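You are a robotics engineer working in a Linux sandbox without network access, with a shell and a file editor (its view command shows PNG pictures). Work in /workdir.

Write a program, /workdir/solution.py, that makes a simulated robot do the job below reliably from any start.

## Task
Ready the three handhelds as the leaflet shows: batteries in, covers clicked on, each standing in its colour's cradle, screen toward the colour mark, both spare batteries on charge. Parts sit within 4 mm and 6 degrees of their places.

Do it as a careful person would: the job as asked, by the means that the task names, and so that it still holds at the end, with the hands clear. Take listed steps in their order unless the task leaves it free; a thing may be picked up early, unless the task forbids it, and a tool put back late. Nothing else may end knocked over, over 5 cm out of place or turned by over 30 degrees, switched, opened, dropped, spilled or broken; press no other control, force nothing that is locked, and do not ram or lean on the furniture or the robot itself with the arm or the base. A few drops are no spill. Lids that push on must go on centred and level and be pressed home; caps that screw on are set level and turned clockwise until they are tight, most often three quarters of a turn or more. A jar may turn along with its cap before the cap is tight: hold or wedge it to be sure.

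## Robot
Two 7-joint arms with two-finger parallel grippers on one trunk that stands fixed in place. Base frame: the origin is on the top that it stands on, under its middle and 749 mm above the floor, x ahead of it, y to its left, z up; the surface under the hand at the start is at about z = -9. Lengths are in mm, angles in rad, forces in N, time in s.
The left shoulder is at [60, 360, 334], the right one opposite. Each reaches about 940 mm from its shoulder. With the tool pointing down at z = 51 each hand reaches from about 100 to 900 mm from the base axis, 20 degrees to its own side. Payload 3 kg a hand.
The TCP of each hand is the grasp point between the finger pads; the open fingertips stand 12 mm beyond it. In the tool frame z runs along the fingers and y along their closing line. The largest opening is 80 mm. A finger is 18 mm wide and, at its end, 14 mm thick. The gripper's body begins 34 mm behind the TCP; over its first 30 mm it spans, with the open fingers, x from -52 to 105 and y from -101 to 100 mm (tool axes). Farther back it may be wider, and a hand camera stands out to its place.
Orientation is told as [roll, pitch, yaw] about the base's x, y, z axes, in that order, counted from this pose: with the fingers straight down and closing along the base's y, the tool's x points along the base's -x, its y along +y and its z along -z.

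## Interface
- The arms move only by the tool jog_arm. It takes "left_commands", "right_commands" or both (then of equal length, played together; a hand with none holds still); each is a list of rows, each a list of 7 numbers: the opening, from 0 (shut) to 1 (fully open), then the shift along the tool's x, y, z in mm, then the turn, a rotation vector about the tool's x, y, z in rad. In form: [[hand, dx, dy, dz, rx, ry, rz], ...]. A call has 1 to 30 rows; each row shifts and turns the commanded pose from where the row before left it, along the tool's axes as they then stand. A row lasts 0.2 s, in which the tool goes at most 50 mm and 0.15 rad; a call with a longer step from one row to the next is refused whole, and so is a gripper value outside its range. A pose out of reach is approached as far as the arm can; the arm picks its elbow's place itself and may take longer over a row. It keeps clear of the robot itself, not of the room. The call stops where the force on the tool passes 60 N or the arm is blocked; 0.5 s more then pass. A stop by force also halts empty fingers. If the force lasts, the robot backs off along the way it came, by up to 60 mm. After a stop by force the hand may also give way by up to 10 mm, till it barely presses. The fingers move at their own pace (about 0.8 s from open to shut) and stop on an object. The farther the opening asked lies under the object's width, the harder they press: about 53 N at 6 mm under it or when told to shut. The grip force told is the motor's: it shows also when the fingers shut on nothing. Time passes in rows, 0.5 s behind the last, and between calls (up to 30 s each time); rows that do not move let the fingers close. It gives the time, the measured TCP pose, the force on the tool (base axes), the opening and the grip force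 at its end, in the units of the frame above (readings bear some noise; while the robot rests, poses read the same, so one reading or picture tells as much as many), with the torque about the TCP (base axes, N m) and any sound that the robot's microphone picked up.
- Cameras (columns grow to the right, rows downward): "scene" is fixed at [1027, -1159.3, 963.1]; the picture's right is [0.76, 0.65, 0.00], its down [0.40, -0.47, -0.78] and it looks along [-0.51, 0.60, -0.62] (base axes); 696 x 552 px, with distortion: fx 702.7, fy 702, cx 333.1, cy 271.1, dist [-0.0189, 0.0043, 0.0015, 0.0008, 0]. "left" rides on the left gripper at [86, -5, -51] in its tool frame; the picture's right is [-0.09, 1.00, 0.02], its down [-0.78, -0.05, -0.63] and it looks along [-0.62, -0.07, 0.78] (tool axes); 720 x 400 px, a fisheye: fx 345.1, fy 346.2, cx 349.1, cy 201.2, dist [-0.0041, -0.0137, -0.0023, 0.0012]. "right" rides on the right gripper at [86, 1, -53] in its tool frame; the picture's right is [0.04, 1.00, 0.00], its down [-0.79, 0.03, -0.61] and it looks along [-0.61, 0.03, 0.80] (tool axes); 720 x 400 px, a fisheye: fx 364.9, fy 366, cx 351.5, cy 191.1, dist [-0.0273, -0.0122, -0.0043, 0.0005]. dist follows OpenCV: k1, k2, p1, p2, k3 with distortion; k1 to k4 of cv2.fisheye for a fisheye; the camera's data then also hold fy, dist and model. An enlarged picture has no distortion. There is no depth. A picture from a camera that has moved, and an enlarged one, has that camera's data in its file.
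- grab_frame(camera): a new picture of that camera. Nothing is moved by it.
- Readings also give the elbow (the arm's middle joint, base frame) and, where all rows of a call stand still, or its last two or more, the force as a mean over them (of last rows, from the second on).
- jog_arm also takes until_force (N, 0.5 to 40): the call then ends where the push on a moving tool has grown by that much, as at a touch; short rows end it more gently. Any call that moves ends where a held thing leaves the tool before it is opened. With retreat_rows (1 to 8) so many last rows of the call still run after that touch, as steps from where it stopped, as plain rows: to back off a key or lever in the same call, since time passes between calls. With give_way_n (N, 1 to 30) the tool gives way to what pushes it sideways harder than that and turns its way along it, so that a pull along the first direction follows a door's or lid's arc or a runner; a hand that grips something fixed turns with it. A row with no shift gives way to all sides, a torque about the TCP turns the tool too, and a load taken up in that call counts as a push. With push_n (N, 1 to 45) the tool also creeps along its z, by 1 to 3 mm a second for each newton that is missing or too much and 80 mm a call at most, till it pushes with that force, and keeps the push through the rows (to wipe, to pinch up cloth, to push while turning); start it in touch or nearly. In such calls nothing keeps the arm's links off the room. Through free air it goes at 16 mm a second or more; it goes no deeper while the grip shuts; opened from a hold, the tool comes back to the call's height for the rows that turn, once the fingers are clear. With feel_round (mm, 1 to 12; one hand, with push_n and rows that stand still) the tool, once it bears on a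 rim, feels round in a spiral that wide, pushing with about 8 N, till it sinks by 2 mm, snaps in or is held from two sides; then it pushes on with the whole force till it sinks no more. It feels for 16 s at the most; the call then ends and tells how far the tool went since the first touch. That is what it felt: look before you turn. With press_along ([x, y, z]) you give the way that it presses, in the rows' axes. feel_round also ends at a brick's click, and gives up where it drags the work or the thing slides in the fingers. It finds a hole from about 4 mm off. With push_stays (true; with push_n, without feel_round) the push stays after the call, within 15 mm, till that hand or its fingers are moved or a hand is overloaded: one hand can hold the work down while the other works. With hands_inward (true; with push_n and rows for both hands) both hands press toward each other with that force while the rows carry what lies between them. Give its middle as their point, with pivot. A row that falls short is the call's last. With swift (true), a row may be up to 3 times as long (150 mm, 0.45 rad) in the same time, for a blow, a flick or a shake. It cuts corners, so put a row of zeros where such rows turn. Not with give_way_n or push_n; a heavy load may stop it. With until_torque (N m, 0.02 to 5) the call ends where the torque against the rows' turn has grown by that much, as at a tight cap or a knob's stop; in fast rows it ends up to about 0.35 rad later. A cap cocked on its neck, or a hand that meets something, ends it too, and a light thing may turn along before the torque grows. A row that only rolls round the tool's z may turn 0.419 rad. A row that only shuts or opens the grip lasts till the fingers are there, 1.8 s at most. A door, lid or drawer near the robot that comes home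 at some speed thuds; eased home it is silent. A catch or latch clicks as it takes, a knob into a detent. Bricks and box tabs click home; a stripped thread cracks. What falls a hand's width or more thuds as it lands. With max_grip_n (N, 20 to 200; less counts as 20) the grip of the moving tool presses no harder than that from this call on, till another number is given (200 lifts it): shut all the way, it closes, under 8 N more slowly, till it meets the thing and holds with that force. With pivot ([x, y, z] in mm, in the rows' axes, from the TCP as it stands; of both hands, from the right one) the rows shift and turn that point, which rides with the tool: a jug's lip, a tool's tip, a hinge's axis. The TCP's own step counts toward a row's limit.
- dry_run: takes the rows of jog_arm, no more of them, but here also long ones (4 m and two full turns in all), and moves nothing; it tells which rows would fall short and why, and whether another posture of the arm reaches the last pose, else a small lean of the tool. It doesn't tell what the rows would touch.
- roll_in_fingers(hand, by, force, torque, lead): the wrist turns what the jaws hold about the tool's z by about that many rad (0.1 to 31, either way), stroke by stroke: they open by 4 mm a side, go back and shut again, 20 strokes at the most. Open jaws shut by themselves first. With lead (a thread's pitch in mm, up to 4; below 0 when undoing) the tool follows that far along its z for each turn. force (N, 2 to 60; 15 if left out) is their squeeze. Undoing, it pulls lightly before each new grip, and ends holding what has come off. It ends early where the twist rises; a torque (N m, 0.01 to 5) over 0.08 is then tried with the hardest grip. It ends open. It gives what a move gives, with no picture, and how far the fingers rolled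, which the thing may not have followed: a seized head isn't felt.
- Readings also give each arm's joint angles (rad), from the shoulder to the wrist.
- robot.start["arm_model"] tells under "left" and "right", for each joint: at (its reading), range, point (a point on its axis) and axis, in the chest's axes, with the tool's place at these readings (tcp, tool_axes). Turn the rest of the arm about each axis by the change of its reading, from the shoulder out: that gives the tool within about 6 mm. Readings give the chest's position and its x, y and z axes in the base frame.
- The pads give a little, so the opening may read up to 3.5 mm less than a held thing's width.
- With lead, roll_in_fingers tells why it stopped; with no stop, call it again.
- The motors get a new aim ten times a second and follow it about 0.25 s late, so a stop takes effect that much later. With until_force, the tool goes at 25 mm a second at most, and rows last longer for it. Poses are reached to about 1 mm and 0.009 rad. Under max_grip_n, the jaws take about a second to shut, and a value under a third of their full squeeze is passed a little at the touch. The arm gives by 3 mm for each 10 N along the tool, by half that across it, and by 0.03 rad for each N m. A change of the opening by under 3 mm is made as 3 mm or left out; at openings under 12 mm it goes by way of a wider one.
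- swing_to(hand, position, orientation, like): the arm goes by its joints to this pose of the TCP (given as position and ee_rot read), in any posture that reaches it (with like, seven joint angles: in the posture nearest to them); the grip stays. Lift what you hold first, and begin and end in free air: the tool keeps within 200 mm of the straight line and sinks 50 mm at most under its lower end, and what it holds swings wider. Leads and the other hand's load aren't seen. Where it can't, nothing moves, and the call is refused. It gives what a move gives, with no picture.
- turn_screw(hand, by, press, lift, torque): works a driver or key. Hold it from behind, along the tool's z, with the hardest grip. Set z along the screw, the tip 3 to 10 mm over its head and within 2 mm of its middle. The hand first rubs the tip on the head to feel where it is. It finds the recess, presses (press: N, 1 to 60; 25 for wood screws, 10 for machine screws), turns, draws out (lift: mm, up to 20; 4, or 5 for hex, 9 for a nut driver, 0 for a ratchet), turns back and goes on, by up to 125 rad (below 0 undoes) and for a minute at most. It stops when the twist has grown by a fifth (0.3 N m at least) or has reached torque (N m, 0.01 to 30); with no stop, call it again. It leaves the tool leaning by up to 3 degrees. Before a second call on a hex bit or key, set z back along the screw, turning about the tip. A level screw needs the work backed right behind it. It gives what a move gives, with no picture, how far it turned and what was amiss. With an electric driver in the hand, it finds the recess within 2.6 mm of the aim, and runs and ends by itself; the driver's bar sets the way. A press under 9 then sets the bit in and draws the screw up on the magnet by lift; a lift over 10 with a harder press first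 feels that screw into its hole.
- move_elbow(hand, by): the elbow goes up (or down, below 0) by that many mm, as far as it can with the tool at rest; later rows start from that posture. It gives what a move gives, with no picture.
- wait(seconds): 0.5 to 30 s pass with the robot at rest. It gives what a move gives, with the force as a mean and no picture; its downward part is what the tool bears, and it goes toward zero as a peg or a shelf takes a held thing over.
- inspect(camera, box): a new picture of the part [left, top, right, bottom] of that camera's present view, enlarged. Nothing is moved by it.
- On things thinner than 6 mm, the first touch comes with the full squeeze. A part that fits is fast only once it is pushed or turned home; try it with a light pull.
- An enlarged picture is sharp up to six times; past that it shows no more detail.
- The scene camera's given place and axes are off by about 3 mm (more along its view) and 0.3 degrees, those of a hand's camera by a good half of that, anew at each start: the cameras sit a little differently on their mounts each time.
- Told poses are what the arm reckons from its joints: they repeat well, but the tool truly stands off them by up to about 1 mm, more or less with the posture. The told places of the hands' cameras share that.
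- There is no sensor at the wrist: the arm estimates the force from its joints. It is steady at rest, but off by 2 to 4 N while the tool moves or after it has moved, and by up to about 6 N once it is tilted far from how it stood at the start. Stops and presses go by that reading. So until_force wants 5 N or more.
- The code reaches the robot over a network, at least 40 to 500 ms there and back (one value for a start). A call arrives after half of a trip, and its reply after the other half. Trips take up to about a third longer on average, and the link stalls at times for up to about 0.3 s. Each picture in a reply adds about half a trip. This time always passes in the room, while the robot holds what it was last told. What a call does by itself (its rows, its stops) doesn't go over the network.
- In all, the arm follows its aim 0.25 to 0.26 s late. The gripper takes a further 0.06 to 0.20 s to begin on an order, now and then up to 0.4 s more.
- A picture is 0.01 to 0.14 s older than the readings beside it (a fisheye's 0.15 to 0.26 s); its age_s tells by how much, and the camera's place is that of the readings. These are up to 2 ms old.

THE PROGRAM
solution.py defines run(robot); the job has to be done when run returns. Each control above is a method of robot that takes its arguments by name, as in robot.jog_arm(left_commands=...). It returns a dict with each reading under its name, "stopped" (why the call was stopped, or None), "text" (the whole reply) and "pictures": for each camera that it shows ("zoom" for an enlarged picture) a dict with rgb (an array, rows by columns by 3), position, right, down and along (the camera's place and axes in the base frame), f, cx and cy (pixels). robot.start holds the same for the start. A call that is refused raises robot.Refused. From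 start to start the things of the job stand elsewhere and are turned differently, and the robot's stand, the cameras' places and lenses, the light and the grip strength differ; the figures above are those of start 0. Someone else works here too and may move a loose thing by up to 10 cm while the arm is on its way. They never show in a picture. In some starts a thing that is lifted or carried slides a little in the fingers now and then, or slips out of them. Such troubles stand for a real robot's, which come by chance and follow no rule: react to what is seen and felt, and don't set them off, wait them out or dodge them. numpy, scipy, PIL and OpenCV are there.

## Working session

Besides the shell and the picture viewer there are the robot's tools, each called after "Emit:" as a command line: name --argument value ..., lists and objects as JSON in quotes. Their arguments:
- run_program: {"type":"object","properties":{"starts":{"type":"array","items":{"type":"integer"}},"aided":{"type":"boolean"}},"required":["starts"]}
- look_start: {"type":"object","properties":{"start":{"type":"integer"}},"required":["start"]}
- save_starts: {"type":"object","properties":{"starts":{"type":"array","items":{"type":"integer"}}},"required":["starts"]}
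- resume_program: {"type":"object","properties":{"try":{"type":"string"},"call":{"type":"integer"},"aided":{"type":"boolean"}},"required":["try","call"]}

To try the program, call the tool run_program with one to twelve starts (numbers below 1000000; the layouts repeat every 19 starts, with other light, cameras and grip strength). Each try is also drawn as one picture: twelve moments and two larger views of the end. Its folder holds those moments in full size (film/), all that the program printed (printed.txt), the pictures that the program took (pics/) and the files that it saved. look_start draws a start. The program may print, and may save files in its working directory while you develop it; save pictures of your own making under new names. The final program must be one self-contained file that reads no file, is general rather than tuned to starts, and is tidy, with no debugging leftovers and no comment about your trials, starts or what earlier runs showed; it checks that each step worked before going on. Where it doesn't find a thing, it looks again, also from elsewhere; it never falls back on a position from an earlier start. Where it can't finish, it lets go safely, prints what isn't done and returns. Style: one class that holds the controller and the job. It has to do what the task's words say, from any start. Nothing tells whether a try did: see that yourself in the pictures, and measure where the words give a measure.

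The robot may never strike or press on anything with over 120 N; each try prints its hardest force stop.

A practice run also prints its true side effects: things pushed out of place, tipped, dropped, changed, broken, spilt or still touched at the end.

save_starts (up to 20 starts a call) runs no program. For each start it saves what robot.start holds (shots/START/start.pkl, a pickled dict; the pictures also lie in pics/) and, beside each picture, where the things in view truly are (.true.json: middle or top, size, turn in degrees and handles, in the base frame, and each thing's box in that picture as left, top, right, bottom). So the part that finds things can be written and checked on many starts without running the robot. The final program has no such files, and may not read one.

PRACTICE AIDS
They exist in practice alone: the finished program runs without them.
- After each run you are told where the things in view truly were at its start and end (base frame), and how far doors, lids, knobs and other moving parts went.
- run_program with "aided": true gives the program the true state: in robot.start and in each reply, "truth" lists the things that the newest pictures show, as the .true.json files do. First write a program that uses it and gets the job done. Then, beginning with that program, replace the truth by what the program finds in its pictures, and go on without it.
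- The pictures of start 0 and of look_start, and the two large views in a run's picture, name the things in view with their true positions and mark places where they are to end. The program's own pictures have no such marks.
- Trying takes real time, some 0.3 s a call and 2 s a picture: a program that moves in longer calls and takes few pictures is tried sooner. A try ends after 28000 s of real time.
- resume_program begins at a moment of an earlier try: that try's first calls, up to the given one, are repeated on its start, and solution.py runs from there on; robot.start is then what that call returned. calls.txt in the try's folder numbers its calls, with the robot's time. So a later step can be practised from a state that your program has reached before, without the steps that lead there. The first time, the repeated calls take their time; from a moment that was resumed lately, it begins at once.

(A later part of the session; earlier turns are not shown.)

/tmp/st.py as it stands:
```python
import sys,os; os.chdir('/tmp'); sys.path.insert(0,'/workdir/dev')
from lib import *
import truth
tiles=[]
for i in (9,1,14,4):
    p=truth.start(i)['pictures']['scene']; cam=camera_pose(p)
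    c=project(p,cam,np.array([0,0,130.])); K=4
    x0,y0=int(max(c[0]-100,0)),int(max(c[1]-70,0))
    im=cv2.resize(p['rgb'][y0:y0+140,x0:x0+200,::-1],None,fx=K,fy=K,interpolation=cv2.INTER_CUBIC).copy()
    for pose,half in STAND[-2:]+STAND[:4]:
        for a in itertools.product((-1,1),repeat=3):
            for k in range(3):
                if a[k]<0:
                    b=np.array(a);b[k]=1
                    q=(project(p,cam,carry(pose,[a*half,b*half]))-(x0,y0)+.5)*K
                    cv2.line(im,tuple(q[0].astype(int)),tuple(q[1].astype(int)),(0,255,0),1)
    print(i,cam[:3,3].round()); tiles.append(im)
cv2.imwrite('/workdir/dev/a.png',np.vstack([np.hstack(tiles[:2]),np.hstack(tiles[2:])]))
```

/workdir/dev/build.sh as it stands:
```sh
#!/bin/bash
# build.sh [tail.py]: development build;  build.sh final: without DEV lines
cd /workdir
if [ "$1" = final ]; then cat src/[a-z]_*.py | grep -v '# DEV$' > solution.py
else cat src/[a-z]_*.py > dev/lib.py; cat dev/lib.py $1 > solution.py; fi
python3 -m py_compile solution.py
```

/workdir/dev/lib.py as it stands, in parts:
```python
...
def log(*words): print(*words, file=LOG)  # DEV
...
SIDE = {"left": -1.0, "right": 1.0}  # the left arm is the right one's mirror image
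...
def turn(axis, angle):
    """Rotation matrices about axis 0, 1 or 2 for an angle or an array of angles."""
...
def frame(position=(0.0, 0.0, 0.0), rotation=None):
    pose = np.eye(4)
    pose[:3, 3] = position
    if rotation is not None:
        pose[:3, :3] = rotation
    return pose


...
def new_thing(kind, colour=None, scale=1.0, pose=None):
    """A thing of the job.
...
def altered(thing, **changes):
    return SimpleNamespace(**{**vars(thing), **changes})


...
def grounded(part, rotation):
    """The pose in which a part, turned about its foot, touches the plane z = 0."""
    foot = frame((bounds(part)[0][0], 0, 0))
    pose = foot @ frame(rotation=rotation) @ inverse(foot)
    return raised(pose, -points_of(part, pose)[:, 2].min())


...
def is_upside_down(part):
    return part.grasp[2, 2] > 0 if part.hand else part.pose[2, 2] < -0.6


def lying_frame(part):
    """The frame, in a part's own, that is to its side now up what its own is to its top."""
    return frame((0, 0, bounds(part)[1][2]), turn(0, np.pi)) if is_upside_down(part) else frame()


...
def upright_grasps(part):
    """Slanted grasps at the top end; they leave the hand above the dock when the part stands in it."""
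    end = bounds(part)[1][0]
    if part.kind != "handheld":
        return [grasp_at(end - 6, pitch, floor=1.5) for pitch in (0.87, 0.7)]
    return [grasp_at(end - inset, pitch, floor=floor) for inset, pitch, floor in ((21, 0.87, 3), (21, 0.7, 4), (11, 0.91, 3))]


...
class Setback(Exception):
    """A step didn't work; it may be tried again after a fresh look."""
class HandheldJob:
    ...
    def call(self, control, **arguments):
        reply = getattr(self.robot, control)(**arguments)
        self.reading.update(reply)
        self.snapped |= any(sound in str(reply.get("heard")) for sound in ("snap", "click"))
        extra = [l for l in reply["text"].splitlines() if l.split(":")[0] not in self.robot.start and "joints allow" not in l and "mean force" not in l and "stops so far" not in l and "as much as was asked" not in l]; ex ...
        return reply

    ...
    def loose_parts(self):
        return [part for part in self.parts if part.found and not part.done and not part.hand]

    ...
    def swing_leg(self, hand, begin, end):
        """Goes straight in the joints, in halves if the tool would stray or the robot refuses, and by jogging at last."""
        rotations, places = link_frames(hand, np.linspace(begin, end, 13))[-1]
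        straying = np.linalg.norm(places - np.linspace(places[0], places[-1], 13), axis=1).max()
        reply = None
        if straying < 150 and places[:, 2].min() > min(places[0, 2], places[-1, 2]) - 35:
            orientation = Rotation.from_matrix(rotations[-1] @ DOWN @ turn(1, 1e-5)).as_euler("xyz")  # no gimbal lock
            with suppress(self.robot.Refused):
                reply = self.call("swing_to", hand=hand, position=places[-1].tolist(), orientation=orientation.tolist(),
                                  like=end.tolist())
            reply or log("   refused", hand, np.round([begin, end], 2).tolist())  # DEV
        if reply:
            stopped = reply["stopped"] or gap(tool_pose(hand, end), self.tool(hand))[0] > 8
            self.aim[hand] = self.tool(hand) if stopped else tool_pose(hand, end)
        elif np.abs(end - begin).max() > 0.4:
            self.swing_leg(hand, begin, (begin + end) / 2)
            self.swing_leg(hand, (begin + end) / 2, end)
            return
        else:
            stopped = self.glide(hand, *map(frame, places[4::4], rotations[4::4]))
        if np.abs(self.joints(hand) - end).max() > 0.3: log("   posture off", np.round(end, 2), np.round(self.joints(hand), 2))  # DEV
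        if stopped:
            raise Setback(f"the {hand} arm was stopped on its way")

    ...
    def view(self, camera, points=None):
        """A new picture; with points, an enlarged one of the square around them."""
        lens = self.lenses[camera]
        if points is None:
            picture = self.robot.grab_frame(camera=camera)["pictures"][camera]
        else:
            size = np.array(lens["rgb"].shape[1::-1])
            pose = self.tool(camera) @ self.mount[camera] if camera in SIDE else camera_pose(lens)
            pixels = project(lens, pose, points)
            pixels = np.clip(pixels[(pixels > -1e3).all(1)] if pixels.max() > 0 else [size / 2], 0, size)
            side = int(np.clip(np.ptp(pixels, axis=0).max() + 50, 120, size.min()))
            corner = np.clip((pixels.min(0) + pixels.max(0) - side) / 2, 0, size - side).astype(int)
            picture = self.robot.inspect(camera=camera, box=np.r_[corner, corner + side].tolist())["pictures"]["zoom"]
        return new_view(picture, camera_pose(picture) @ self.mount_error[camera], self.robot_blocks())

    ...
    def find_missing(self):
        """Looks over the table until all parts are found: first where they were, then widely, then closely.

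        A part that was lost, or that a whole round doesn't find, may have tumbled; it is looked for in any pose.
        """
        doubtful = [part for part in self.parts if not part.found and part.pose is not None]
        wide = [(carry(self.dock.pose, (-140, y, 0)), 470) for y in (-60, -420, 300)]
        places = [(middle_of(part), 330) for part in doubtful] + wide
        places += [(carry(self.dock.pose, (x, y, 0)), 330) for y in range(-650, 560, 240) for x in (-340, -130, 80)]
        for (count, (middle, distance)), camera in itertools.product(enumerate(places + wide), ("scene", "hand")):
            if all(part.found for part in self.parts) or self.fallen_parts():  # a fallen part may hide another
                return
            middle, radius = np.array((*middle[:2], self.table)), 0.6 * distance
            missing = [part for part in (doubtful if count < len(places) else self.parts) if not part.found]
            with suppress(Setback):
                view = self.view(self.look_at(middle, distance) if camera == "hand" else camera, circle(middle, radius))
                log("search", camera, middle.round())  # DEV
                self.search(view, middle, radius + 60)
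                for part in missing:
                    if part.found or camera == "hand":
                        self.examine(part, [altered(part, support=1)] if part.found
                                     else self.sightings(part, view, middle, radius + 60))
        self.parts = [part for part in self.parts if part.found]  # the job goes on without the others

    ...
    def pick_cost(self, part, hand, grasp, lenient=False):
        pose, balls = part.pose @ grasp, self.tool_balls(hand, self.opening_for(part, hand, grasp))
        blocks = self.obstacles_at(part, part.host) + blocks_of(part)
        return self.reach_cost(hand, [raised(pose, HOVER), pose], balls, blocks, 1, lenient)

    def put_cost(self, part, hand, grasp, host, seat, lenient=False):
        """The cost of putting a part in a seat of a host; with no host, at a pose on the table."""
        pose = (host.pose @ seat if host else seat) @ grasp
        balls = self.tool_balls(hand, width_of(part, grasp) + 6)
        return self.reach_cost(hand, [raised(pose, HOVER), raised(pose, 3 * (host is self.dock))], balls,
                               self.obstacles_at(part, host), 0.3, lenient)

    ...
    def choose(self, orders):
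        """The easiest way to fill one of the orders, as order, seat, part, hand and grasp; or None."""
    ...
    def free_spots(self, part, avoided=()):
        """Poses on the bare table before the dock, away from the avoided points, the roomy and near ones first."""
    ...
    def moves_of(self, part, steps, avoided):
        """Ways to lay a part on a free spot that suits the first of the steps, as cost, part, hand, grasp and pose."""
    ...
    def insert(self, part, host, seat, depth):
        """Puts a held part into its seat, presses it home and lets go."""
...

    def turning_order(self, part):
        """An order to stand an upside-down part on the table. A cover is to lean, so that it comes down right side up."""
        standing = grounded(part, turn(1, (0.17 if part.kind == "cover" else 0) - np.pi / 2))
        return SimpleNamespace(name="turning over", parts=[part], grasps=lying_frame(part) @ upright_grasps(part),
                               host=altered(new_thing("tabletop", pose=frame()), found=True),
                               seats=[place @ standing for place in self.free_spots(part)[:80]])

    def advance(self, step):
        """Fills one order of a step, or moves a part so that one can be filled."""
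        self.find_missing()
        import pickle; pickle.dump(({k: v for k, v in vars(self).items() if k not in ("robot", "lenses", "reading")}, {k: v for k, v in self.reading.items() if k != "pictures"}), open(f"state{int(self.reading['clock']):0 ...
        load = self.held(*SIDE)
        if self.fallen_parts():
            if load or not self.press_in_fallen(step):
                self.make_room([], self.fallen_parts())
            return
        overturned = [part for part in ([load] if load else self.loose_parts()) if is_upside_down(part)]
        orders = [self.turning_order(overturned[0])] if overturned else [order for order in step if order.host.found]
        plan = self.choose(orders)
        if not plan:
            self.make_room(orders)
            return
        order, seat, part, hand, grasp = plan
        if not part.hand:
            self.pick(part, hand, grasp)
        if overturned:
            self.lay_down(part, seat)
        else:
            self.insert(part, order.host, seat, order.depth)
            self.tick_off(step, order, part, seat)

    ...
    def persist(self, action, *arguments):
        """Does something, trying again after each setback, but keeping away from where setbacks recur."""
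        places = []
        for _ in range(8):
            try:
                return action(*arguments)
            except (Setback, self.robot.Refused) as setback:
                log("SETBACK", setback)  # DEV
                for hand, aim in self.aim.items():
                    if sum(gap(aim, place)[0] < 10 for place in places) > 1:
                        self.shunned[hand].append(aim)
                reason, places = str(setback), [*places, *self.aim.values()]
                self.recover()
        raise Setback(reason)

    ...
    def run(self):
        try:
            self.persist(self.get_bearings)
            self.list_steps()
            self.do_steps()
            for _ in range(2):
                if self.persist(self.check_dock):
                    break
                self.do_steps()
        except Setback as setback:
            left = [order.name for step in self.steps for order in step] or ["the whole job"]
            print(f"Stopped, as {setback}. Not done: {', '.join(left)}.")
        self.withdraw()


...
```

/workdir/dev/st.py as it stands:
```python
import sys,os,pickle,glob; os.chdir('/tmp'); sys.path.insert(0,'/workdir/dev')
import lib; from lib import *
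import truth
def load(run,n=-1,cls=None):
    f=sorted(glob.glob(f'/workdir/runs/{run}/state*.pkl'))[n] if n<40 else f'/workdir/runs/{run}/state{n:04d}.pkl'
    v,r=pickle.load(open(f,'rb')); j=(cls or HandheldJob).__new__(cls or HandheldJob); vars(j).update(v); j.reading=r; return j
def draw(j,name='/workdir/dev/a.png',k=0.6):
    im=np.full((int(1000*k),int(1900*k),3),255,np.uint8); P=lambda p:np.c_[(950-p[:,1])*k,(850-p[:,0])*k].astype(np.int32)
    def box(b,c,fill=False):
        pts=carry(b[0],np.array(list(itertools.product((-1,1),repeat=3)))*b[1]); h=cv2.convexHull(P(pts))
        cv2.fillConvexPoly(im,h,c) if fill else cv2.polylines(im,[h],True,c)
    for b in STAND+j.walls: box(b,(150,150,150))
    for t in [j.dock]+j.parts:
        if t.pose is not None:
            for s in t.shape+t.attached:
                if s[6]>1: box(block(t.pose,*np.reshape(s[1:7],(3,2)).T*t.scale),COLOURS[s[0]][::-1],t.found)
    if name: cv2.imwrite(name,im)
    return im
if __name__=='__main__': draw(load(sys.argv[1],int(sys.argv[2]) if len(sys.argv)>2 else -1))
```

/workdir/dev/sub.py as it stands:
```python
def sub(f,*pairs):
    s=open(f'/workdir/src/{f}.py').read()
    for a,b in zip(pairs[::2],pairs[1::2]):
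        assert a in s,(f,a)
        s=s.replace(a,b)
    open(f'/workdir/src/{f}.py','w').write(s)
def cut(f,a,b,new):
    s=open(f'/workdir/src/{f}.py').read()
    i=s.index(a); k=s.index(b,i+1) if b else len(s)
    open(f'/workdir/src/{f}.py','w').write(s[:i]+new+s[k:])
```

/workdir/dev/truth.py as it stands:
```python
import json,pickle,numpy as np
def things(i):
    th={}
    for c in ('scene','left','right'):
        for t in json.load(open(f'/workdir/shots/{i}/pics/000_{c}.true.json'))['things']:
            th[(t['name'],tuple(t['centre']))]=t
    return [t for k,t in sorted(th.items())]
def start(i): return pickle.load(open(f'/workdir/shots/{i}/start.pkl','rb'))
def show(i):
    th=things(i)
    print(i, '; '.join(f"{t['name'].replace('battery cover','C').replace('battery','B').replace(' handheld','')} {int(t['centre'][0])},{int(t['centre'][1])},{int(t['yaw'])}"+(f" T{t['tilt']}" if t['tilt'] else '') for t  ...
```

Emit:
run_program --starts '[97,125,126,127,128,129,130,131,132,133,134,135]'

```text
start 97: the program ran to its end; ended at 736 s after 412 calls; force stops 1, the hardest at 74 N; side effects: none; picture: runs/036_start97/film.png
truly, at the start (base frame, mm): red handheld middle [218.0, -123.0, 11.0], turned 83.0 degrees; battery middle [237.0, -614.0, 3.0], turned -142.0 degrees; yellow handheld middle [296.0, -333.0, 11.0], turned -6.0 degrees; battery middle [147.0, -510.0, 3.0], turned -123.0 degrees; blue handheld middle [197.0, -46.0, 11.0], turned -97.0 degrees; battery middle [236.0, -494.0, 3.0], turned -117.0 degrees; battery middle [296.0, 302.0, 3.0], turned -140.0 degrees; battery middle [142.0, -226.0, 3.0], turned 30.0 degrees; battery cover middle [326.0, 111.0, 4.0], turned 50.0 degrees; battery cover middle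 [458.0, -496.0, 4.0], turned 167.0 degrees; battery cover middle [142.0, 99.0, 4.0], turned 58.0 degrees; leaflet middle [605.0, -30.0, 131.0], turned -96.0 degrees
truly, at the end (base frame, mm): red handheld middle [415.0, -4.0, 88.0], turned 87.0 degrees; yellow handheld middle [410.0, -95.0, 88.0], turned 87.0 degrees; battery middle [395.0, -324.0, 37.0], turned 87.0 degrees; blue handheld middle [405.0, -186.0, 88.0], turned 87.0 degrees; battery middle [399.0, -263.0, 37.0], turned -93.0 degrees; battery cover middle [417.0, -95.0, 76.0], turned -93.0 degrees; battery cover middle [413.0, -186.0, 76.0], turned -93.0 degrees

start 125: the program ran to its end; ended at 776 s after 429 calls; force stops 0; side effects: none; picture: runs/036_start125/film.png
truly, at the start (base frame, mm): red handheld middle [394.0, 584.0, 14.0], turned 171.0 degrees; battery middle [79.0, 480.0, 6.0], turned -121.0 degrees; yellow handheld middle [246.0, 307.0, 14.0], turned 172.0 degrees; battery middle [318.0, -124.0, 6.0], turned -86.0 degrees; blue handheld middle [179.0, 66.0, 14.0], turned 173.0 degrees; battery middle [338.0, 402.0, 6.0], turned -161.0 degrees; battery middle [300.0, 94.0, 6.0], turned -81.0 degrees; battery middle [532.0, -27.0, 6.0], turned 79.0 degrees; battery cover middle [358.0, -215.0, 7.0], turned -138.0 degrees; battery cover middle [246.0, 440.0, 7.0], turned -86.0 degrees; battery cover middle [348.0, -12.0, 7.0], turned 58.0 degrees; leaflet middle [650.0, 310.0, 135.0], turned -106.0 degrees
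truly, at the end (base frame, mm): red handheld middle [451.0, 397.0, 95.0], turned 88.0 degrees; battery middle [435.0, 125.0, 42.0], turned -93.0 degrees; yellow handheld middle [446.0, 302.0, 95.0], turned 87.0 degrees; blue handheld middle [442.0, 206.0, 95.0], turned 87.0 degrees; battery middle [432.0, 61.0, 42.0], turned -92.0 degrees; battery cover middle [458.0, 397.0, 83.0], turned 88.0 degrees; battery cover middle [453.0, 301.0, 83.0], turned 87.0 degrees; battery cover middle [449.0, 205.0, 83.0], turned -93.0 degrees

start 126: the program ran to its end; ended at 817 s after 444 calls; force stops 0; side effects: none; picture: runs/036_start126/film.png
truly, at the start (base frame, mm): red handheld middle [208.0, 226.0, 10.0], turned 131.0 degrees; battery middle [452.0, -205.0, 2.0], turned 73.0 degrees; yellow handheld middle [294.0, -124.0, 10.0], turned -74.0 degrees; blue handheld middle [305.0, 9.0, 10.0], turned -96.0 degrees; battery middle [231.0, -227.0, 2.0], turned 144.0 degrees; battery middle [378.0, 523.0, 2.0], turned 71.0 degrees; battery middle [320.0, 317.0, 2.0], turned 103.0 degrees; battery cover middle [543.0, -291.0, 3.0], turned 19.0 degrees; battery cover middle [170.0, 476.0, 3.0], turned 168.0 degrees; battery cover middle [330.0, -290.0, 3.0], turned -61.0 degrees; leaflet middle [682.0, -2.0, 121.0], turned -85.0 degrees
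truly, at the end (base frame, mm): red handheld middle [418.0, 229.0, 86.0], turned 97.0 degrees; yellow handheld middle [429.0, 139.0, 86.0], turned 97.0 degrees; battery middle [446.0, -26.0, 36.0], turned -83.0 degrees; blue handheld middle [439.0, 49.0, 86.0], turned 97.0 degrees; battery middle [452.0, -86.0, 36.0], turned 97.0 degrees; battery middle [422.0, 230.0, 74.0], turned 97.0 degrees; battery cover middle [446.0, 50.0, 75.0], turned -83.0 degrees; battery cover middle [425.0, 230.0, 75.0], turned 97.0 degrees; battery cover middle [436.0, 140.0, 75.0], turned 97.0 degrees

start 127: the program ran to its end; ended at 842 s after 483 calls; force stops 0; side effects: none; picture: runs/036_start127/film.png
truly, at the start (base frame, mm): red handheld middle [291.0, -164.0, 14.0], turned -105.0 degrees; battery middle [465.0, -377.0, 5.0], turned -135.0 degrees; yellow handheld middle [267.0, 14.0, 14.0], turned 71.0 degrees; battery middle [319.0, -340.0, 5.0], turned -65.0 degrees; blue handheld middle [168.0, 206.0, 14.0], turned 135.0 degrees; battery middle [210.0, -278.0, 5.0], turned -13.0 degrees; battery middle [113.0, -231.0, 5.0], turned 105.0 degrees; battery middle [412.0, -297.0, 5.0], turned -121.0 degrees; battery cover middle [300.0, 252.0, 6.0], turned 174.0 degrees; battery cover middle [257.0, 386.0, 6.0], turned -155.0 degrees; battery cover middle [365.0, 426.0, 6.0], turned -156.0 degrees; leaflet middle [616.0, -102.0, 128.0], turned -96.0 degrees
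truly, at the end (base frame, mm): red handheld middle [456.0, 173.0, 95.0], turned 85.0 degrees; yellow handheld middle [448.0, 75.0, 95.0], turned 86.0 degrees; blue handheld middle [441.0, -22.0, 95.0], turned 85.0 degrees; battery middle [426.0, -168.0, 42.0], turned -94.0 degrees; battery middle [432.0, -103.0, 42.0], turned -95.0 degrees; battery cover middle [448.0, -22.0, 83.0], turned -95.0 degrees; battery cover middle [456.0, 75.0, 83.0], turned 86.0 degrees; battery cover middle [464.0, 172.0, 83.0], turned 85.0 degrees

start 128: the program ran to its end; ended at 925 s after 506 calls; force stops 0; side effects: none; picture: runs/036_start128/film.png
truly, at the start (base frame, mm): red handheld middle [248.0, 383.0, 12.0], turned 99.0 degrees; battery middle [199.0, 490.0, 4.0], turned 119.0 degrees; yellow handheld middle [54.0, 143.0, 12.0], turned 121.0 degrees; battery middle [248.0, 83.0, 4.0], turned -42.0 degrees; blue handheld middle [244.0, 298.0, 12.0], turned -75.0 degrees; battery middle [106.0, -35.0, 4.0], turned -66.0 degrees; battery middle [212.0, -135.0, 4.0], turned 168.0 degrees; battery middle [286.0, -44.0, 4.0], turned -158.0 degrees; battery cover middle [397.0, -99.0, 5.0], turned -40.0 degrees; battery cover middle [364.0, 643.0, 5.0], turned 124.0 degrees; battery cover middle [79.0, 564.0, 5.0], turned 34.0 degrees; leaflet middle [559.0, 310.0, 141.0], turned -90.0 degrees
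truly, at the end (base frame, mm): red handheld middle [387.0, 449.0, 93.0], turned 90.0 degrees; battery middle [386.0, 113.0, 40.0], turned -90.0 degrees; yellow handheld middle [387.0, 353.0, 93.0], turned 90.0 degrees; blue handheld middle [388.0, 257.0, 93.0], turned 90.0 degrees; battery middle [386.0, 177.0, 40.0], turned -90.0 degrees; battery cover middle [395.0, 353.0, 80.0], turned -90.0 degrees; battery cover middle [395.0, 449.0, 80.0], turned 90.0 degrees; battery cover middle [395.0, 257.0, 80.0], turned -90.0 degrees

start 129: the program ran to its end; ended at 673 s after 319 calls; force stops 0; side effects: none; picture: runs/036_start129/film.png
truly, at the start (base frame, mm): red handheld middle [248.0, 15.0, 5.0], turned -104.0 degrees; battery middle [350.0, 391.0, -3.0], turned -150.0 degrees; yellow handheld middle [247.0, 258.0, 5.0], turned -85.0 degrees; battery middle [348.0, -223.0, -3.0], turned -32.0 degrees; blue handheld middle [182.0, 125.0, 5.0], turned -84.0 degrees; battery middle [200.0, -115.0, -3.0], turned 128.0 degrees; battery middle [476.0, -207.0, -3.0], turned 149.0 degrees; battery middle [173.0, 595.0, -3.0], turned -107.0 degrees; battery cover middle [310.0, 120.0, -2.0], turned -162.0 degrees; battery cover middle [236.0, 418.0, -2.0], turned -7.0 degrees; battery cover middle [353.0, -101.0, -2.0], turned -179.0 degrees; leaflet middle [682.0, 250.0, 119.0], turned -84.0 degrees
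truly, at the end (base frame, mm): red handheld middle [248.0, 19.0, 5.0], turned -104.0 degrees; battery middle [350.0, 391.0, -3.0], turned -150.0 degrees; yellow handheld middle [248.0, 267.0, 5.0], turned -94.0 degrees; blue handheld middle [332.0, -274.0, 70.0], turned -60.0 degrees; battery middle [236.0, 268.0, 9.0], turned -94.0 degrees; battery middle [173.0, 595.0, -3.0], turned -107.0 degrees; battery cover middle [325.0, -277.0, 58.0], turned 120.0 degrees; battery cover middle [237.0, 268.0, 12.0], turned -94.0 degrees; battery cover middle [237.0, 21.0, 12.0], turned 76.0 degrees
Stopped, as no hand gets at the parts. Not done: the red handheld in its cradle, the yellow handheld in its cradle, the blue handheld in its cradle, a spare battery, a spare battery.

start 130: the program ran to its end; ended at 787 s after 474 calls; force stops 0; side effects: none; picture: runs/036_start130/film.png
truly, at the start (base frame, mm): red handheld middle [143.0, 217.0, 13.0], turned -89.0 degrees; battery middle [108.0, -187.0, 5.0], turned -163.0 degrees; yellow handheld middle [214.0, 83.0, 13.0], turned 67.0 degrees; battery middle [287.0, -135.0, 5.0], turned -47.0 degrees; blue handheld middle [135.0, -41.0, 13.0], turned 99.0 degrees; battery middle [-14.0, -216.0, 5.0], turned -4.0 degrees; battery middle [464.0, -234.0, 5.0], turned -9.0 degrees; battery middle [366.0, -212.0, 5.0], turned -121.0 degrees; battery cover middle [394.0, 298.0, 6.0], turned -117.0 degrees; battery cover middle [254.0, 294.0, 6.0], turned 55.0 degrees; battery cover middle [321.0, 465.0, 6.0], turned -171.0 degrees; leaflet middle [611.0, 66.0, 131.0], turned -89.0 degrees
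truly, at the end (base frame, mm): red handheld middle [410.0, 201.0, 86.0], turned 83.0 degrees; battery middle [370.0, -100.0, 38.0], turned 83.0 degrees; yellow handheld middle [399.0, 114.0, 86.0], turned 83.0 degrees; blue handheld middle [389.0, 29.0, 86.0], turned 83.0 degrees; battery middle [377.0, -43.0, 38.0], turned 83.0 degrees; battery cover middle [395.0, 28.0, 75.0], turned 83.0 degrees

start 131: the program ran to its end; ended at 910 s after 487 calls; force stops 0; side effects: none; picture: runs/036_start131/film.png
truly, at the start (base frame, mm): red handheld middle [290.0, 54.0, 6.0], turned -98.0 degrees; battery middle [392.0, 326.0, -2.0], turned -146.0 degrees; yellow handheld middle [209.0, -139.0, 6.0], turned -157.0 degrees; battery middle [275.0, -307.0, -2.0], turned -75.0 degrees; blue handheld middle [267.0, 176.0, 6.0], turned -119.0 degrees; battery middle [495.0, -204.0, -2.0], turned 13.0 degrees; battery middle [128.0, 33.0, -2.0], turned 36.0 degrees; battery middle [183.0, -332.0, -2.0], turned 54.0 degrees; battery cover middle [200.0, 501.0, -1.0], turned 99.0 degrees; battery cover middle [458.0, -287.0, -1.0], turned 84.0 degrees; leaflet middle [614.0, 90.0, 128.0], turned -96.0 degrees
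truly, at the end (base frame, mm): red handheld middle [406.0, 210.0, 83.0], turned 94.0 degrees; yellow handheld middle [413.0, 119.0, 83.0], turned 94.0 degrees; blue handheld middle [418.0, 28.0, 83.0], turned 94.0 degrees; battery middle [424.0, -109.0, 33.0], turned -86.0 degrees; battery middle [420.0, -48.0, 33.0], turned -86.0 degrees; battery cover middle [426.0, 29.0, 71.0], turned 94.0 degrees; battery cover middle [413.0, 210.0, 71.0], turned -86.0 degrees

start 132: the program ran to its end; ended at 825 s after 475 calls; force stops 0; side effects: none; picture: runs/036_start132/film.png
truly, at the start (base frame, mm): red handheld middle [244.0, 321.0, 11.0], turned 142.0 degrees; battery middle [152.0, 646.0, 3.0], turned 88.0 degrees; yellow handheld middle [256.0, 85.0, 11.0], turned 114.0 degrees; blue handheld middle [283.0, 210.0, 11.0], turned -77.0 degrees; battery middle [231.0, -189.0, 3.0], turned 138.0 degrees; battery middle [107.0, 244.0, 3.0], turned 167.0 degrees; battery middle [301.0, -98.0, 3.0], turned -151.0 degrees; battery cover middle [386.0, -198.0, 4.0], turned -76.0 degrees; battery cover middle [244.0, 520.0, 4.0], turned -62.0 degrees; battery cover middle [88.0, -195.0, 4.0], turned 145.0 degrees; leaflet middle [586.0, 239.0, 120.0], turned -92.0 degrees
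truly, at the end (base frame, mm): red handheld middle [391.0, 353.0, 83.0], turned 95.0 degrees; yellow handheld middle [399.0, 267.0, 83.0], turned 95.0 degrees; battery middle [411.0, 109.0, 36.0], turned -85.0 degrees; blue handheld middle [407.0, 181.0, 83.0], turned 95.0 degrees; battery middle [417.0, 52.0, 36.0], turned -85.0 degrees; battery cover middle [406.0, 268.0, 72.0], turned -85.0 degrees; battery cover middle [398.0, 354.0, 72.0], turned 95.0 degrees; battery cover middle [414.0, 181.0, 72.0], turned -85.0 degrees

start 133: the program ran to its end; ended at 789 s after 429 calls; force stops 0; side effects: none; picture: runs/036_start133/film.png
truly, at the start (base frame, mm): red handheld middle [411.0, -348.0, 6.0], turned -58.0 degrees; battery middle [388.0, -506.0, -2.0], turned 132.0 degrees; yellow handheld middle [236.0, -224.0, 6.0], turned -26.0 degrees; battery middle [640.0, -433.0, -2.0], turned -71.0 degrees; blue handheld middle [268.0, -464.0, 6.0], turned -114.0 degrees; battery middle [596.0, -549.0, -2.0], turned 39.0 degrees; battery middle [485.0, -533.0, -2.0], turned -34.0 degrees; battery cover middle [493.0, -624.0, -2.0], turned 21.0 degrees; battery cover middle [209.0, -92.0, -2.0], turned -60.0 degrees; battery cover middle [130.0, -210.0, -2.0], turned 148.0 degrees; leaflet middle [544.0, 58.0, 129.0], turned -34.0 degrees
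truly, at the end (base frame, mm): red handheld middle [353.0, -73.0, 83.0], turned 130.0 degrees; battery middle [518.0, -275.0, 32.0], turned 130.0 degrees; yellow handheld middle [413.0, -144.0, 83.0], turned 130.0 degrees; blue handheld middle [472.0, -214.0, 83.0], turned 130.0 degrees; battery middle [559.0, -321.0, 32.0], turned 130.0 degrees; battery cover middle [478.0, -209.0, 71.0], turned -50.0 degrees; battery cover middle [418.0, -139.0, 71.0], turned 130.0 degrees; battery cover middle [359.0, -69.0, 71.0], turned -50.0 degrees

start 134: the program ran to its end; ended at 955 s after 533 calls; force stops 0; side effects: none; picture: runs/036_start134/film.png
truly, at the start (base frame, mm): red handheld middle [301.0, -186.0, 8.0], turned 89.0 degrees; battery middle [255.0, -102.0, -1.0], turned 44.0 degrees; yellow handheld middle [280.0, 11.0, 8.0], turned -74.0 degrees; battery middle [325.0, -399.0, -1.0], turned 36.0 degrees; blue handheld middle [248.0, -274.0, 8.0], turned 83.0 degrees; battery middle [437.0, -641.0, -1.0], turned 16.0 degrees; battery middle [454.0, -522.0, -1.0], turned 26.0 degrees; battery middle [403.0, 219.0, -1.0], turned 124.0 degrees; battery cover middle [132.0, 219.0, 0.0], turned 101.0 degrees; battery cover middle [112.0, 70.0, 0.0], turned 59.0 degrees; battery cover middle [362.0, -522.0, 0.0], turned -166.0 degrees; leaflet middle [629.0, -261.0, 125.0], turned -79.0 degrees
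truly, at the end (base frame, mm): red handheld middle [421.0, 7.0, 89.0], turned 92.0 degrees; yellow handheld middle [425.0, -89.0, 89.0], turned 92.0 degrees; battery middle [434.0, -331.0, 36.0], turned -88.0 degrees; blue handheld middle [429.0, -186.0, 89.0], turned 92.0 degrees; battery middle [431.0, -266.0, 36.0], turned -87.0 degrees; battery cover middle [437.0, -186.0, 76.0], turned 92.0 degrees; battery cover middle [428.0, 7.0, 76.0], turned -88.0 degrees; battery cover middle [433.0, -89.0, 76.0], turned 92.0 degrees

start 135: the program ran to its end; ended at 726 s after 416 calls; force stops 0; side effects: none; picture: runs/036_start135/film.png
truly, at the start (base frame, mm): red handheld middle [218.0, -123.0, 11.0], turned 83.0 degrees; battery middle [237.0, -614.0, 3.0], turned -142.0 degrees; yellow handheld middle [296.0, -333.0, 11.0], turned -6.0 degrees; battery middle [147.0, -510.0, 3.0], turned -123.0 degrees; blue handheld middle [197.0, -46.0, 11.0], turned -97.0 degrees; battery middle [236.0, -494.0, 3.0], turned -117.0 degrees; battery middle [296.0, 302.0, 3.0], turned -140.0 degrees; battery middle [142.0, -226.0, 3.0], turned 30.0 degrees; battery cover middle [326.0, 111.0, 4.0], turned 50.0 degrees; battery cover middle [458.0, -496.0, 4.0], turned 167.0 degrees; battery cover middle [142.0, 99.0, 4.0], turned 58.0 degrees; leaflet middle [605.0, -30.0, 131.0], turned -96.0 degrees
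truly, at the end (base frame, mm): red handheld middle [415.0, -4.0, 88.0], turned 87.0 degrees; yellow handheld middle [409.0, -95.0, 88.0], turned 87.0 degrees; battery middle [395.0, -323.0, 37.0], turned 87.0 degrees; blue handheld middle [405.0, -187.0, 88.0], turned 87.0 degrees; battery middle [399.0, -263.0, 37.0], turned -93.0 degrees; battery cover middle [417.0, -96.0, 76.0], turned 87.0 degrees; battery cover middle [412.0, -187.0, 76.0], turned -93.0 degrees
```

```bash
cd /workdir; n=$(grep -n "SETBACK" runs/036_start129/log.txt | head -1 | cut -d: -f1); sed -n "$((n-12)),\$p" runs/036_start129/log.txt | grep -v -E "lower|refused" | cut -c1-165 | head -50; echo; grep -B4 -A4 "N passed\|over 60\|force on" runs/036_start97/log.txt | cut -c1-220 | head -20
```

```text
    press [0.1 2.2 2.3] [-1.4 -2.6 17.3] True
  see yellow handheld d [-0.43 -3.23 -0.4 ] r [ 0.  0. -5.] sup 1.00 cov 1.00 [33]
  home [-0.03 -3.26 -0.12] tilt 1 sup 1.00 cov 1.00 [34]
choose cost 1.47 ('the blue handheld in its cradle', 'right', array([182., 125.,   5.]))
pick blue handheld right t=451.5
  see blue handheld d [ 0.    0.53 -0.17] r [0. 0. 1.] sup 1.00 cov 1.00 [35]
    grip 56.7 of 56.5 [-0.35  0.37  0.19] [ 0.8  1.1 -0.3]
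    rear 0.85
  see blue handheld d [ 0.21  0.4  -0.13] r [-0.  8.  6.] sup 0.97 cov 0.76 [36]
insert blue handheld t=474.1
    t=478.9 swing_to ['stopped (right hand): the held thing left the tool; the commanded pose is now the measured one']
SETBACK the right arm was stopped on its way
search scene [287.  86. -10.]
  spot blue handheld [232. 156.   4.] sup 0.65 cov 1.00
  spot blue handheld [232. 159.   4.] sup 0.57 cov 1.00
search hand [287.  86. -10.]
  spot blue handheld [230. 163.   4.] sup 0.65 cov 1.00
  examine blue handheld [230. 161.   4.] up [ 0.  0. -1.] resting True sup 0.95 cov 0.94 [37]
choose cost 3.18 ('turning over', 'right', array([230., 161.,   4.]))
pick blue handheld right t=497.4
  see blue handheld d [ 0.3 -0.8 -0.5] r [ 0.  0. -0.] sup 0.97 cov 1.00 [38]
    grip 56.7 of 56.5 [ 0.16 -0.04 -0.3 ] [-1.   0.5  1.2]
    rear 0.85
  see blue handheld d [-0.63 -0.32  0.25] r [-0.  6. -2.] sup 0.94 cov 0.87 [39]
   posture off [ 0.61  0.01 -0.22  2.47 -0.1   1.52 -3.23] [ 0.3   0.    0.08  2.47 -0.11  1.52 -3.22]
  see blue handheld d [0.22 0.06 0.1 ] r [-0. -0. -2.] sup 0.95 cov 0.87 [40]
SETBACK no hand gets at the parts
search scene [ 332. -274.  -10.]
search hand [ 332. -274.  -10.]
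  examine blue handheld [ 332. -273.   69.] up [1. 0. 0.] resting True sup 0.99 cov 1.00 [41]
SETBACK no hand gets at the parts
search scene [ 332. -273.  -10.]
search hand [ 332. -273.  -10.]
  examine blue handheld [ 332. -273.   69.] up [ 1. -0.  0.] resting True sup 0.99 cov 1.00 [42]
SETBACK no hand gets at the parts
search scene [ 332. -273.  -10.]
search hand [ 332. -273.  -10.]
  examine blue handheld [ 332. -273.   69.] up [ 1. -0.  0.] resting True sup 0.99 cov 1.00 [43]
SETBACK no hand gets at the parts
search scene [ 332. -273.  -10.]
search hand [ 332. -273.  -10.]
  examine blue handheld [ 332. -274.   69.] up [1. 0. 0.] resting True sup 0.96 cov 1.00 [44]
SETBACK no hand gets at the parts
search scene [ 332. -274.  -10.]
search hand [ 332. -274.  -10.]
  examine blue handheld [ 331. -273.   69.] up [1. 0. 0.] resting True sup 0.96 cov 1.00 [45]
SETBACK no hand gets at the parts
search scene [ 331. -273.  -10.]
search hand [ 331. -273.  -10.]
  examine blue handheld [ 331. -273.   69.] up [1. 0. 0.] resting True sup 0.96 cov 1.00 [46]

  see battery d [0.29 0.2  0.08] r [-0.  2. -0.] sup 0.95 cov 0.67 [2]
  see blue handheld d [-1.76 -0.34  0.2 ] r [ 0.  0. -1.] sup 0.99 cov 0.61 [3]
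    lower [ 0.04  0.05 -0.07] [-0.  2. -2.]
    in [-0.13  0.9   0.53] [0.  1.5 5.5]
    t=99.0 jog_arm ['stopped in row 2 (right hand): the force on the tool passed its limit at 74 N (the readings are from after the stop); the commanded pose is now the measured one']
    press [0.2 1.2 0.6] [ 0.4  1.1 -0.7] False
  see blue handheld d [ 0.21 -1.48  0.11] r [0. 0. 5.] sup 0.90 cov 0.99 [4]
  home [ 0.3  -0.97  1.14] tilt 6 sup 0.97 cov 1.00 [5]
choose cost 4.95 ("the red handheld's battery", 'right', array([ 239., -613.,    3.]))
```

```bash
cd /workdir && for f in $(grep -l "passed its limit" runs/0{29,3}*/log.txt); do echo "== $f"; grep -B12 -A1 "passed its limit" $f | grep -E "^insert|    in |press|passed" | sed -e 's/(the readings.*//' -e 's/the force on the tool passed its limit//' | cut -c1-100 | tail -4| tr -s ' ' | tr '\n' '|'; echo; done; grep -n -B4 -A1 -E " 9[89]\.[0-9]" runs/036_start97/calls.txt | cut -c1-260 | tail -8
```

```text
== runs/029_start74/log.txt
insert battery t=182.2| in [ 0.76 -0.71 1.32] [-0.6 1.1 7.8]| t=199.1 jog_arm ['stopped in row 5 (left hand): at 66 N | press [ 0.5 -0.8 0. ] [-0.3 1.7 0.8] False|
== runs/029_start77/log.txt
insert blue handheld t=837.9| t=859.1 swing_to ['stopped (right hand): at 77 N |
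== runs/030_start62/log.txt
insert cover t=310.0| in [-0.38 0.23 1.02] [-0.3 -0.1 0.2]| t=323.2 jog_arm ['heard: snap', 'stopped in row 3 (right hand): at 74 N | press [-1.4 0. -0.9] [ 0.1 -0.2 -1.2] True|
== runs/030_start78/log.txt
insert battery t=130.9| in [0.62 0.47 6.32] [-3. 0.6 2.8]| t=158.3 jog_arm ['stopped in row 2 (right hand): at 67 N | press [ 1.5 0.3 -6.9] [-1.9 2.7 0.6] False|
== runs/030_start95/log.txt
 in [ 0.34 -0.85 1.57] [3.3 1.9 8.5]| press [ 0.4 -2.4 2.3] [ 1.3 1. 32.3] True| t=340.1 jog_arm ['stopped in row 4 (left hand): at 60 N |
== runs/032_start89/log.txt
insert cover t=343.8| in [0.97 0.59 1.47] [-1.1 -0.1 7.6]| t=362.7 jog_arm ['stopped in row 4 (right hand): at 70 N | press [ 1.3 1.7 -1.5] [-0.9 1. 0.7] False|
== runs/033_start78/log.txt
insert battery t=114.2| in [-0.03 0.66 6.58] [-2.1 -0.9 2.9]| t=139.8 jog_arm ['stopped in row 4 (right hand): at 61 N | press [ 1. -0.1 -6.5] [-1.5 0.2 -1.7] False|
== runs/033_start92/log.txt
insert battery t=148.0| in [ 0.25 -0.48 5.6 ] [ 0.4 -0.3 -2.7]| t=169.5 jog_arm ['stopped in row 2 (left hand): at 73 N | press [ 0.3 -0.6 -7.7] [-1.5 2.2 2.1] False|
== runs/033_start97/log.txt
insert battery t=120.1| in [-0.41 0.34 2.52] [-1.4 0.6 -2. ]| t=142.5 jog_arm ['stopped in row 3 (right hand): at 80 N | press [-0.1 -0.2 -4.9] [-1.5 0.4 0.8] False|
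== runs/036_start97/log.txt
insert battery t=80.4| in [-0.13 0.9 0.53] [0. 1.5 5.5]| t=99.0 jog_arm ['stopped in row 2 (right hand): at 74 N | press [0.2 1.2 0.6] [ 0.4 1.1 -0.7] False|
60-60 92.6 s jog_arm
61-61 94.2 s jog_arm
62-62 95.6 s jog_arm
63-63 96.9 s jog_arm
64:64 98.1 s jog_arm
65:65 99.0 s jog_arm
66:66 99.7 s jog_arm
67-67 100.5 s jog_arm
```

```bash
cd /workdir && cat > /tmp/e.py <<'E'
exec(open('dev/sub.py').read())
cut('j_job','    def turning_order','    def advance','''    def turning_order(self, part):
        """An order to stand an upside-down part on the table.

        A cover is to lean, so that it comes down right side up. Anything else has to stand where a hand gets behind it.
        """
        def can_go_on(pose):
            costs = (self.pick_cost(altered(part, pose=pose), hand, upright_grasps(part)[0]) for hand in SIDE)
            return part.kind == "cover" or min(costs) < 3

        standing = grounded(part, turn(1, (0.17 if part.kind == "cover" else 0) - np.pi / 2))
        seats = filter(can_go_on, (place @ standing for place in self.free_spots(part)))
        return SimpleNamespace(name="turning over", parts=[part], grasps=lying_frame(part) @ upright_grasps(part),
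                               host=altered(new_thing("tabletop", pose=frame()), found=True),
                               seats=list(itertools.islice(seats, 80)))

''')
E
python3 /tmp/e.py; dev/build.sh; ls runs/036_start129/state*| tail -12 | tr '\n' ' '; cat > /tmp/t.py <<'E'
import sys,time; sys.path.insert(0,'/workdir/dev')
from st import *
import glob
for f in sorted(glob.glob('/workdir/runs/036_start129/state*.pkl')):
    j=load('036_start129',int(f[-8:-4])) if int(f[-8:-4])>40 else None
    p=[p for p in j.loose_parts() if is_upside_down(p)]
    if p:
        p=p[0]; t=time.time(); o=j.turning_order(p); print(len(o.seats),time.time()-t); pl=j.choose([o]); print(time.time()-t, pl and (pl[1].round(2),pl[3]))
        p.pose=pl[1]; print([round(j.pick_cost(p,h,upright_grasps(p)[0]),2) for h in SIDE],j.put_cost(p,pl[3],pl[4],o.host,pl[1])); m=j.moves_of(p,[[],*j.steps],()); print(len(m),min(x[0] for x in m),time.time()-t)
E
python3 /tmp/t.py
```

```text
runs/036_start129/state0357.pkl runs/036_start129/state0403.pkl runs/036_start129/state0451.pkl runs/036_start129/state0497.pkl runs/036_start129/state0555.pkl runs/036_start129/state0572.pkl runs/036_start129/state0587.pkl runs/036_start129/state0603.pkl runs/036_start129/state0619.pkl runs/036_start129/state0634.pkl runs/036_start129/state0649.pkl runs/036_start129/state0666.pkl 80 4.496971130371094
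11.517568349838257 (array([[   0.  ,    0.5 ,   -0.87,  343.65],
       [  -0.  ,    0.87,    0.5 , -200.45],
       [   1.  ,    0.  ,    0.  ,   57.17],
       [   0.  ,    0.  ,    0.  ,    1.  ]]), 'right')
[np.float64(1.51), np.float64(inf)] 0.47249924704306084
20 2.055512206686947 18.78048801422119
```

```bash
cd /workdir && cat > /tmp/e.py <<'E'
exec(open('dev/sub.py').read())
sub('j_job','''        seats = filter(can_go_on, (place @ standing for place in self.free_spots(part)))
''','''        seats = list(itertools.islice(filter(can_go_on, (place @ standing for place in self.free_spots(part))), 80))
        if not seats:
            raise Setback(f"there is no room to turn the {part.name} over")
''','''found=True),
                               seats=list(itertools.islice(seats, 80)))''','''found=True), seats=seats)''',
'except (Setback, self.robot.Refused) as setback','except Setback as setback')
sub('f_arm','''        reply = getattr(self.robot, control)(**arguments)
''','''        """Uses a control of the robot, and keeps the readings and whether something snapped."""
        try:
            reply = getattr(self.robot, control)(**arguments)
        except self.robot.Refused as refusal:
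            raise Setback(f"the robot refused {control}: {refusal}") from refusal
''','with suppress(self.robot.Refused):','with suppress(Setback):',
'extra and log(f','extra and control not in ("inspect", "grab_frame") and log(f')
sub('g_look','self.robot.grab_frame(camera=camera)','self.call("grab_frame", camera=camera)',
'''            picture = self.robot.inspect(camera=camera, box=np.r_[corner, corner + side].tolist())["pictures"]["zoom"]
''','''            box = np.r_[corner, corner + side].tolist()
            picture = self.call("inspect", camera=camera, box=box)["pictures"]["zoom"]
''')
E
python3 /tmp/e.py; dev/build.sh; which black ruff pyflakes flake8 pylint yapf; cat src/[a-z]_*.py | grep -v '# DEV$' > /tmp/final.py; wc /tmp/final.py; awk 'length>120' /tmp/final.py | wc -l; awk 'length>125' /tmp/final.py | wc -l; awk 'length>130' /tmp/final.py | wc -l; cat src/d_geom.py
```

```text
  1843  12415 101897 /tmp/final.py
37
12
3

# ---------------------------------------------------------------- geometry

def turn(axis, angle):
    """Rotation matrices about axis 0, 1 or 2 for an angle or an array of angles."""
    angle = np.asarray(angle, float)
    i, j = (axis + 1) % 3, (axis + 2) % 3
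    matrix = np.zeros(angle.shape + (3, 3))
    matrix[..., axis, axis] = 1.0
    matrix[..., i, i] = matrix[..., j, j] = np.cos(angle)
    matrix[..., j, i] = np.sin(angle)
    matrix[..., i, j] = -matrix[..., j, i]
    return matrix


def frame(position=(0.0, 0.0, 0.0), rotation=None):
    pose = np.eye(4)
    pose[:3, 3] = position
    if rotation is not None:
        pose[:3, :3] = rotation
    return pose


def inverse(pose):
    return frame(-pose[:3, :3].T @ pose[:3, 3], pose[:3, :3].T)


def carry(pose, points):
    return np.asarray(points, float) @ pose[:3, :3].T + pose[:3, 3]


def raised(pose, height):
    return frame((0.0, 0.0, height)) @ pose


def rotvec(matrix):
    return Rotation.from_matrix(matrix).as_rotvec()


def spin(vector):
    return Rotation.from_rotvec(vector).as_matrix()


def unit(vectors):
    return vectors / (np.linalg.norm(vectors, axis=-1, keepdims=True) + 1e-12)


def gap(first, second):
    """Distance and angle between two poses."""
    return (np.linalg.norm(first[:3, 3] - second[:3, 3]),
            np.linalg.norm(rotvec(first[:3, :3].T @ second[:3, :3])))


def lies_over(pose, other):
    return np.linalg.norm((pose - other)[:2, 3]) < 5 and gap(pose, other)[1] < 0.3


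def circle(middle, radius, count=8):
    return middle + turn(2, np.arange(count) * 2 * np.pi / count) @ (radius, 0, 0)


def block(pose, low, high):
    """An obstacle: the pose of a box's middle and its half sizes."""
    low, high = np.array(low, float), np.array(high, float)
    return pose @ frame((low + high) / 2), (high - low) / 2


def clearance(centres, radii, blocks):
    """The least distance from each set of balls (..., n, 3) to any of the blocks."""
    least = np.full(centres.shape[:-2], 1e3)
    for pose, half in blocks:
        outside = np.abs((centres - pose[:3, 3]) @ pose[:3, :3]) - half
        distance = np.linalg.norm(np.maximum(outside, 0), axis=-1) + np.minimum(outside.max(-1), 0)
        least = np.minimum(least, (distance - radii).min(-1))
    return least


def ball_gap(first, first_radii, second, second_radii):
    """The least distance between two sets of balls."""
    square = ((first ** 2).sum(-1)[..., :, None] + (second ** 2).sum(-1)[..., None, :]
              - 2 * first @ np.swapaxes(second, -1, -2))
    return (np.sqrt(np.maximum(square, 0)) - first_radii[:, None] - second_radii).min((-1, -2))


DOWN = np.diag([-1.0, 1.0, -1.0])  # the tool's axes at zero roll, pitch and yaw
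PLATES = [block(frame((60, y, 0)), (-168, -100, -20), (97, 100, 0)) for y in (-360, 360)]
STAND = [  # the robot's feet, their plates and the mast between them
    *PLATES,
    *(block(frame((60, y, 0)), (-150, -88, -40), (-30, 88, 105)) for y in (-360, 360)),
    *(block(frame((60, y, 0), turn(2, a)), (-78, -32, -40), (78, 32, 70))
      for y in (-360, 360) for a in np.arange(4) * np.pi / 4),
    *(block(frame(rotation=turn(2, a)), (-56, -24, -20), (56, 24, 75)) for a in np.arange(4) * np.pi / 4),
    block(frame(), (-105, -25, 70), (60, 25, 128)),
    block(frame((0, 0, 120), turn(1, -0.2)), (-20, -20, 0), (20, 20, 900))]


# ---------------------------------------------------------------- arm kinematics

def link_frames(hand, joints):
    """Rotation and origin of the frame after each joint; the last one is the tool's."""
    side, joints = SIDE[hand], np.asarray(joints, float)
    rotation = np.eye(3)
    origin = np.broadcast_to(np.array([60.0, -360.0 * side, 334.0]), joints.shape[:-1] + (3,))
    frames = []
    for index, reach in enumerate((None, None, UPPER_ARM, None, FOREARM, None, WRIST)):
        angle = joints[..., index]
        turned = rotation @ (turn(1, angle) if index % 2 else turn(2, side * angle))
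        if reach is not None:
            origin = origin + (turned if index == 2 else rotation) @ reach
        rotation = turned
        frames.append((rotation, origin))
    return frames


def tool_pose(hand, joints):
    rotation, place = link_frames(hand, joints)[-1]
    return frame(place, rotation)


def solve_arm(hand, pose, limits):
    """All postures within the limits that reach a tool pose, sampled along the last joint."""
    side = SIDE[hand]
    q7 = np.tile(np.linspace(*limits[6], 144), 4)
    bend, flip = np.repeat([1, 1, -1, -1], 144), np.repeat([1, -1, 1, -1], 144)
    sixth = pose[:3, :3] @ turn(2, -side * q7)
    span = pose[:3, 3] - sixth @ WRIST - (60.0, -360.0 * side, 334.0)
    upper, fore = np.linalg.norm(UPPER_ARM), np.linalg.norm(FOREARM)
    crook = np.arctan2(UPPER_ARM[0], UPPER_ARM[2]) - np.arctan2(FOREARM[0], FOREARM[2])
    with np.errstate(invalid="ignore"):
        q4 = crook + np.arccos(((span ** 2).sum(1) - upper ** 2 - fore ** 2) / (2 * upper * fore))
        in_fourth = turn(1, -q4) @ UPPER_ARM + FOREARM
        in_sixth = np.einsum("nij,ni->nj", sixth, span)
        q6 = (bend * np.arccos(in_fourth[:, 2] / np.hypot(in_sixth[:, 0], in_sixth[:, 2]))
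              - np.arctan2(in_sixth[:, 0], in_sixth[:, 2]))
    q6 = (q6 + np.pi) % (2 * np.pi) - np.pi
    in_fifth = np.einsum("nij,nj->ni", turn(1, q6), in_sixth)
    q5 = -np.arctan2(-in_fifth[:, 1], -in_fifth[:, 0])
    third = sixth @ turn(1, -q6) @ turn(2, -q5) @ turn(1, -q4)
    q1 = np.arctan2(flip * third[:, 1, 2], flip * third[:, 0, 2])
    q2 = flip * np.arccos(np.clip(third[:, 2, 2], -1, 1))
    q3 = np.arctan2(flip * third[:, 2, 1], -flip * third[:, 2, 0])
    joints = np.stack([side * q1, q2, side * q3, q4, side * q5, q6, q7], 1)
    return joints[((joints >= limits[:, 0]) & (joints <= limits[:, 1])).all(1)]
which: no black in (/usr/local/sbin:/usr/local/bin:/usr/sbin:/usr/bin:/sbin:/bin)
which: no ruff in (/usr/local/sbin:/usr/local/bin:/usr/sbin:/usr/bin:/sbin:/bin)
which: no pyflakes in (/usr/local/sbin:/usr/local/bin:/usr/sbin:/usr/bin:/sbin:/bin)
which: no flake8 in (/usr/local/sbin:/usr/local/bin:/usr/sbin:/usr/bin:/sbin:/bin)
which: no pylint in (/usr/local/sbin:/usr/local/bin:/usr/sbin:/usr/bin:/sbin:/bin)
which: no yapf in (/usr/local/sbin:/usr/local/bin:/usr/sbin:/usr/bin:/sbin:/bin)
```

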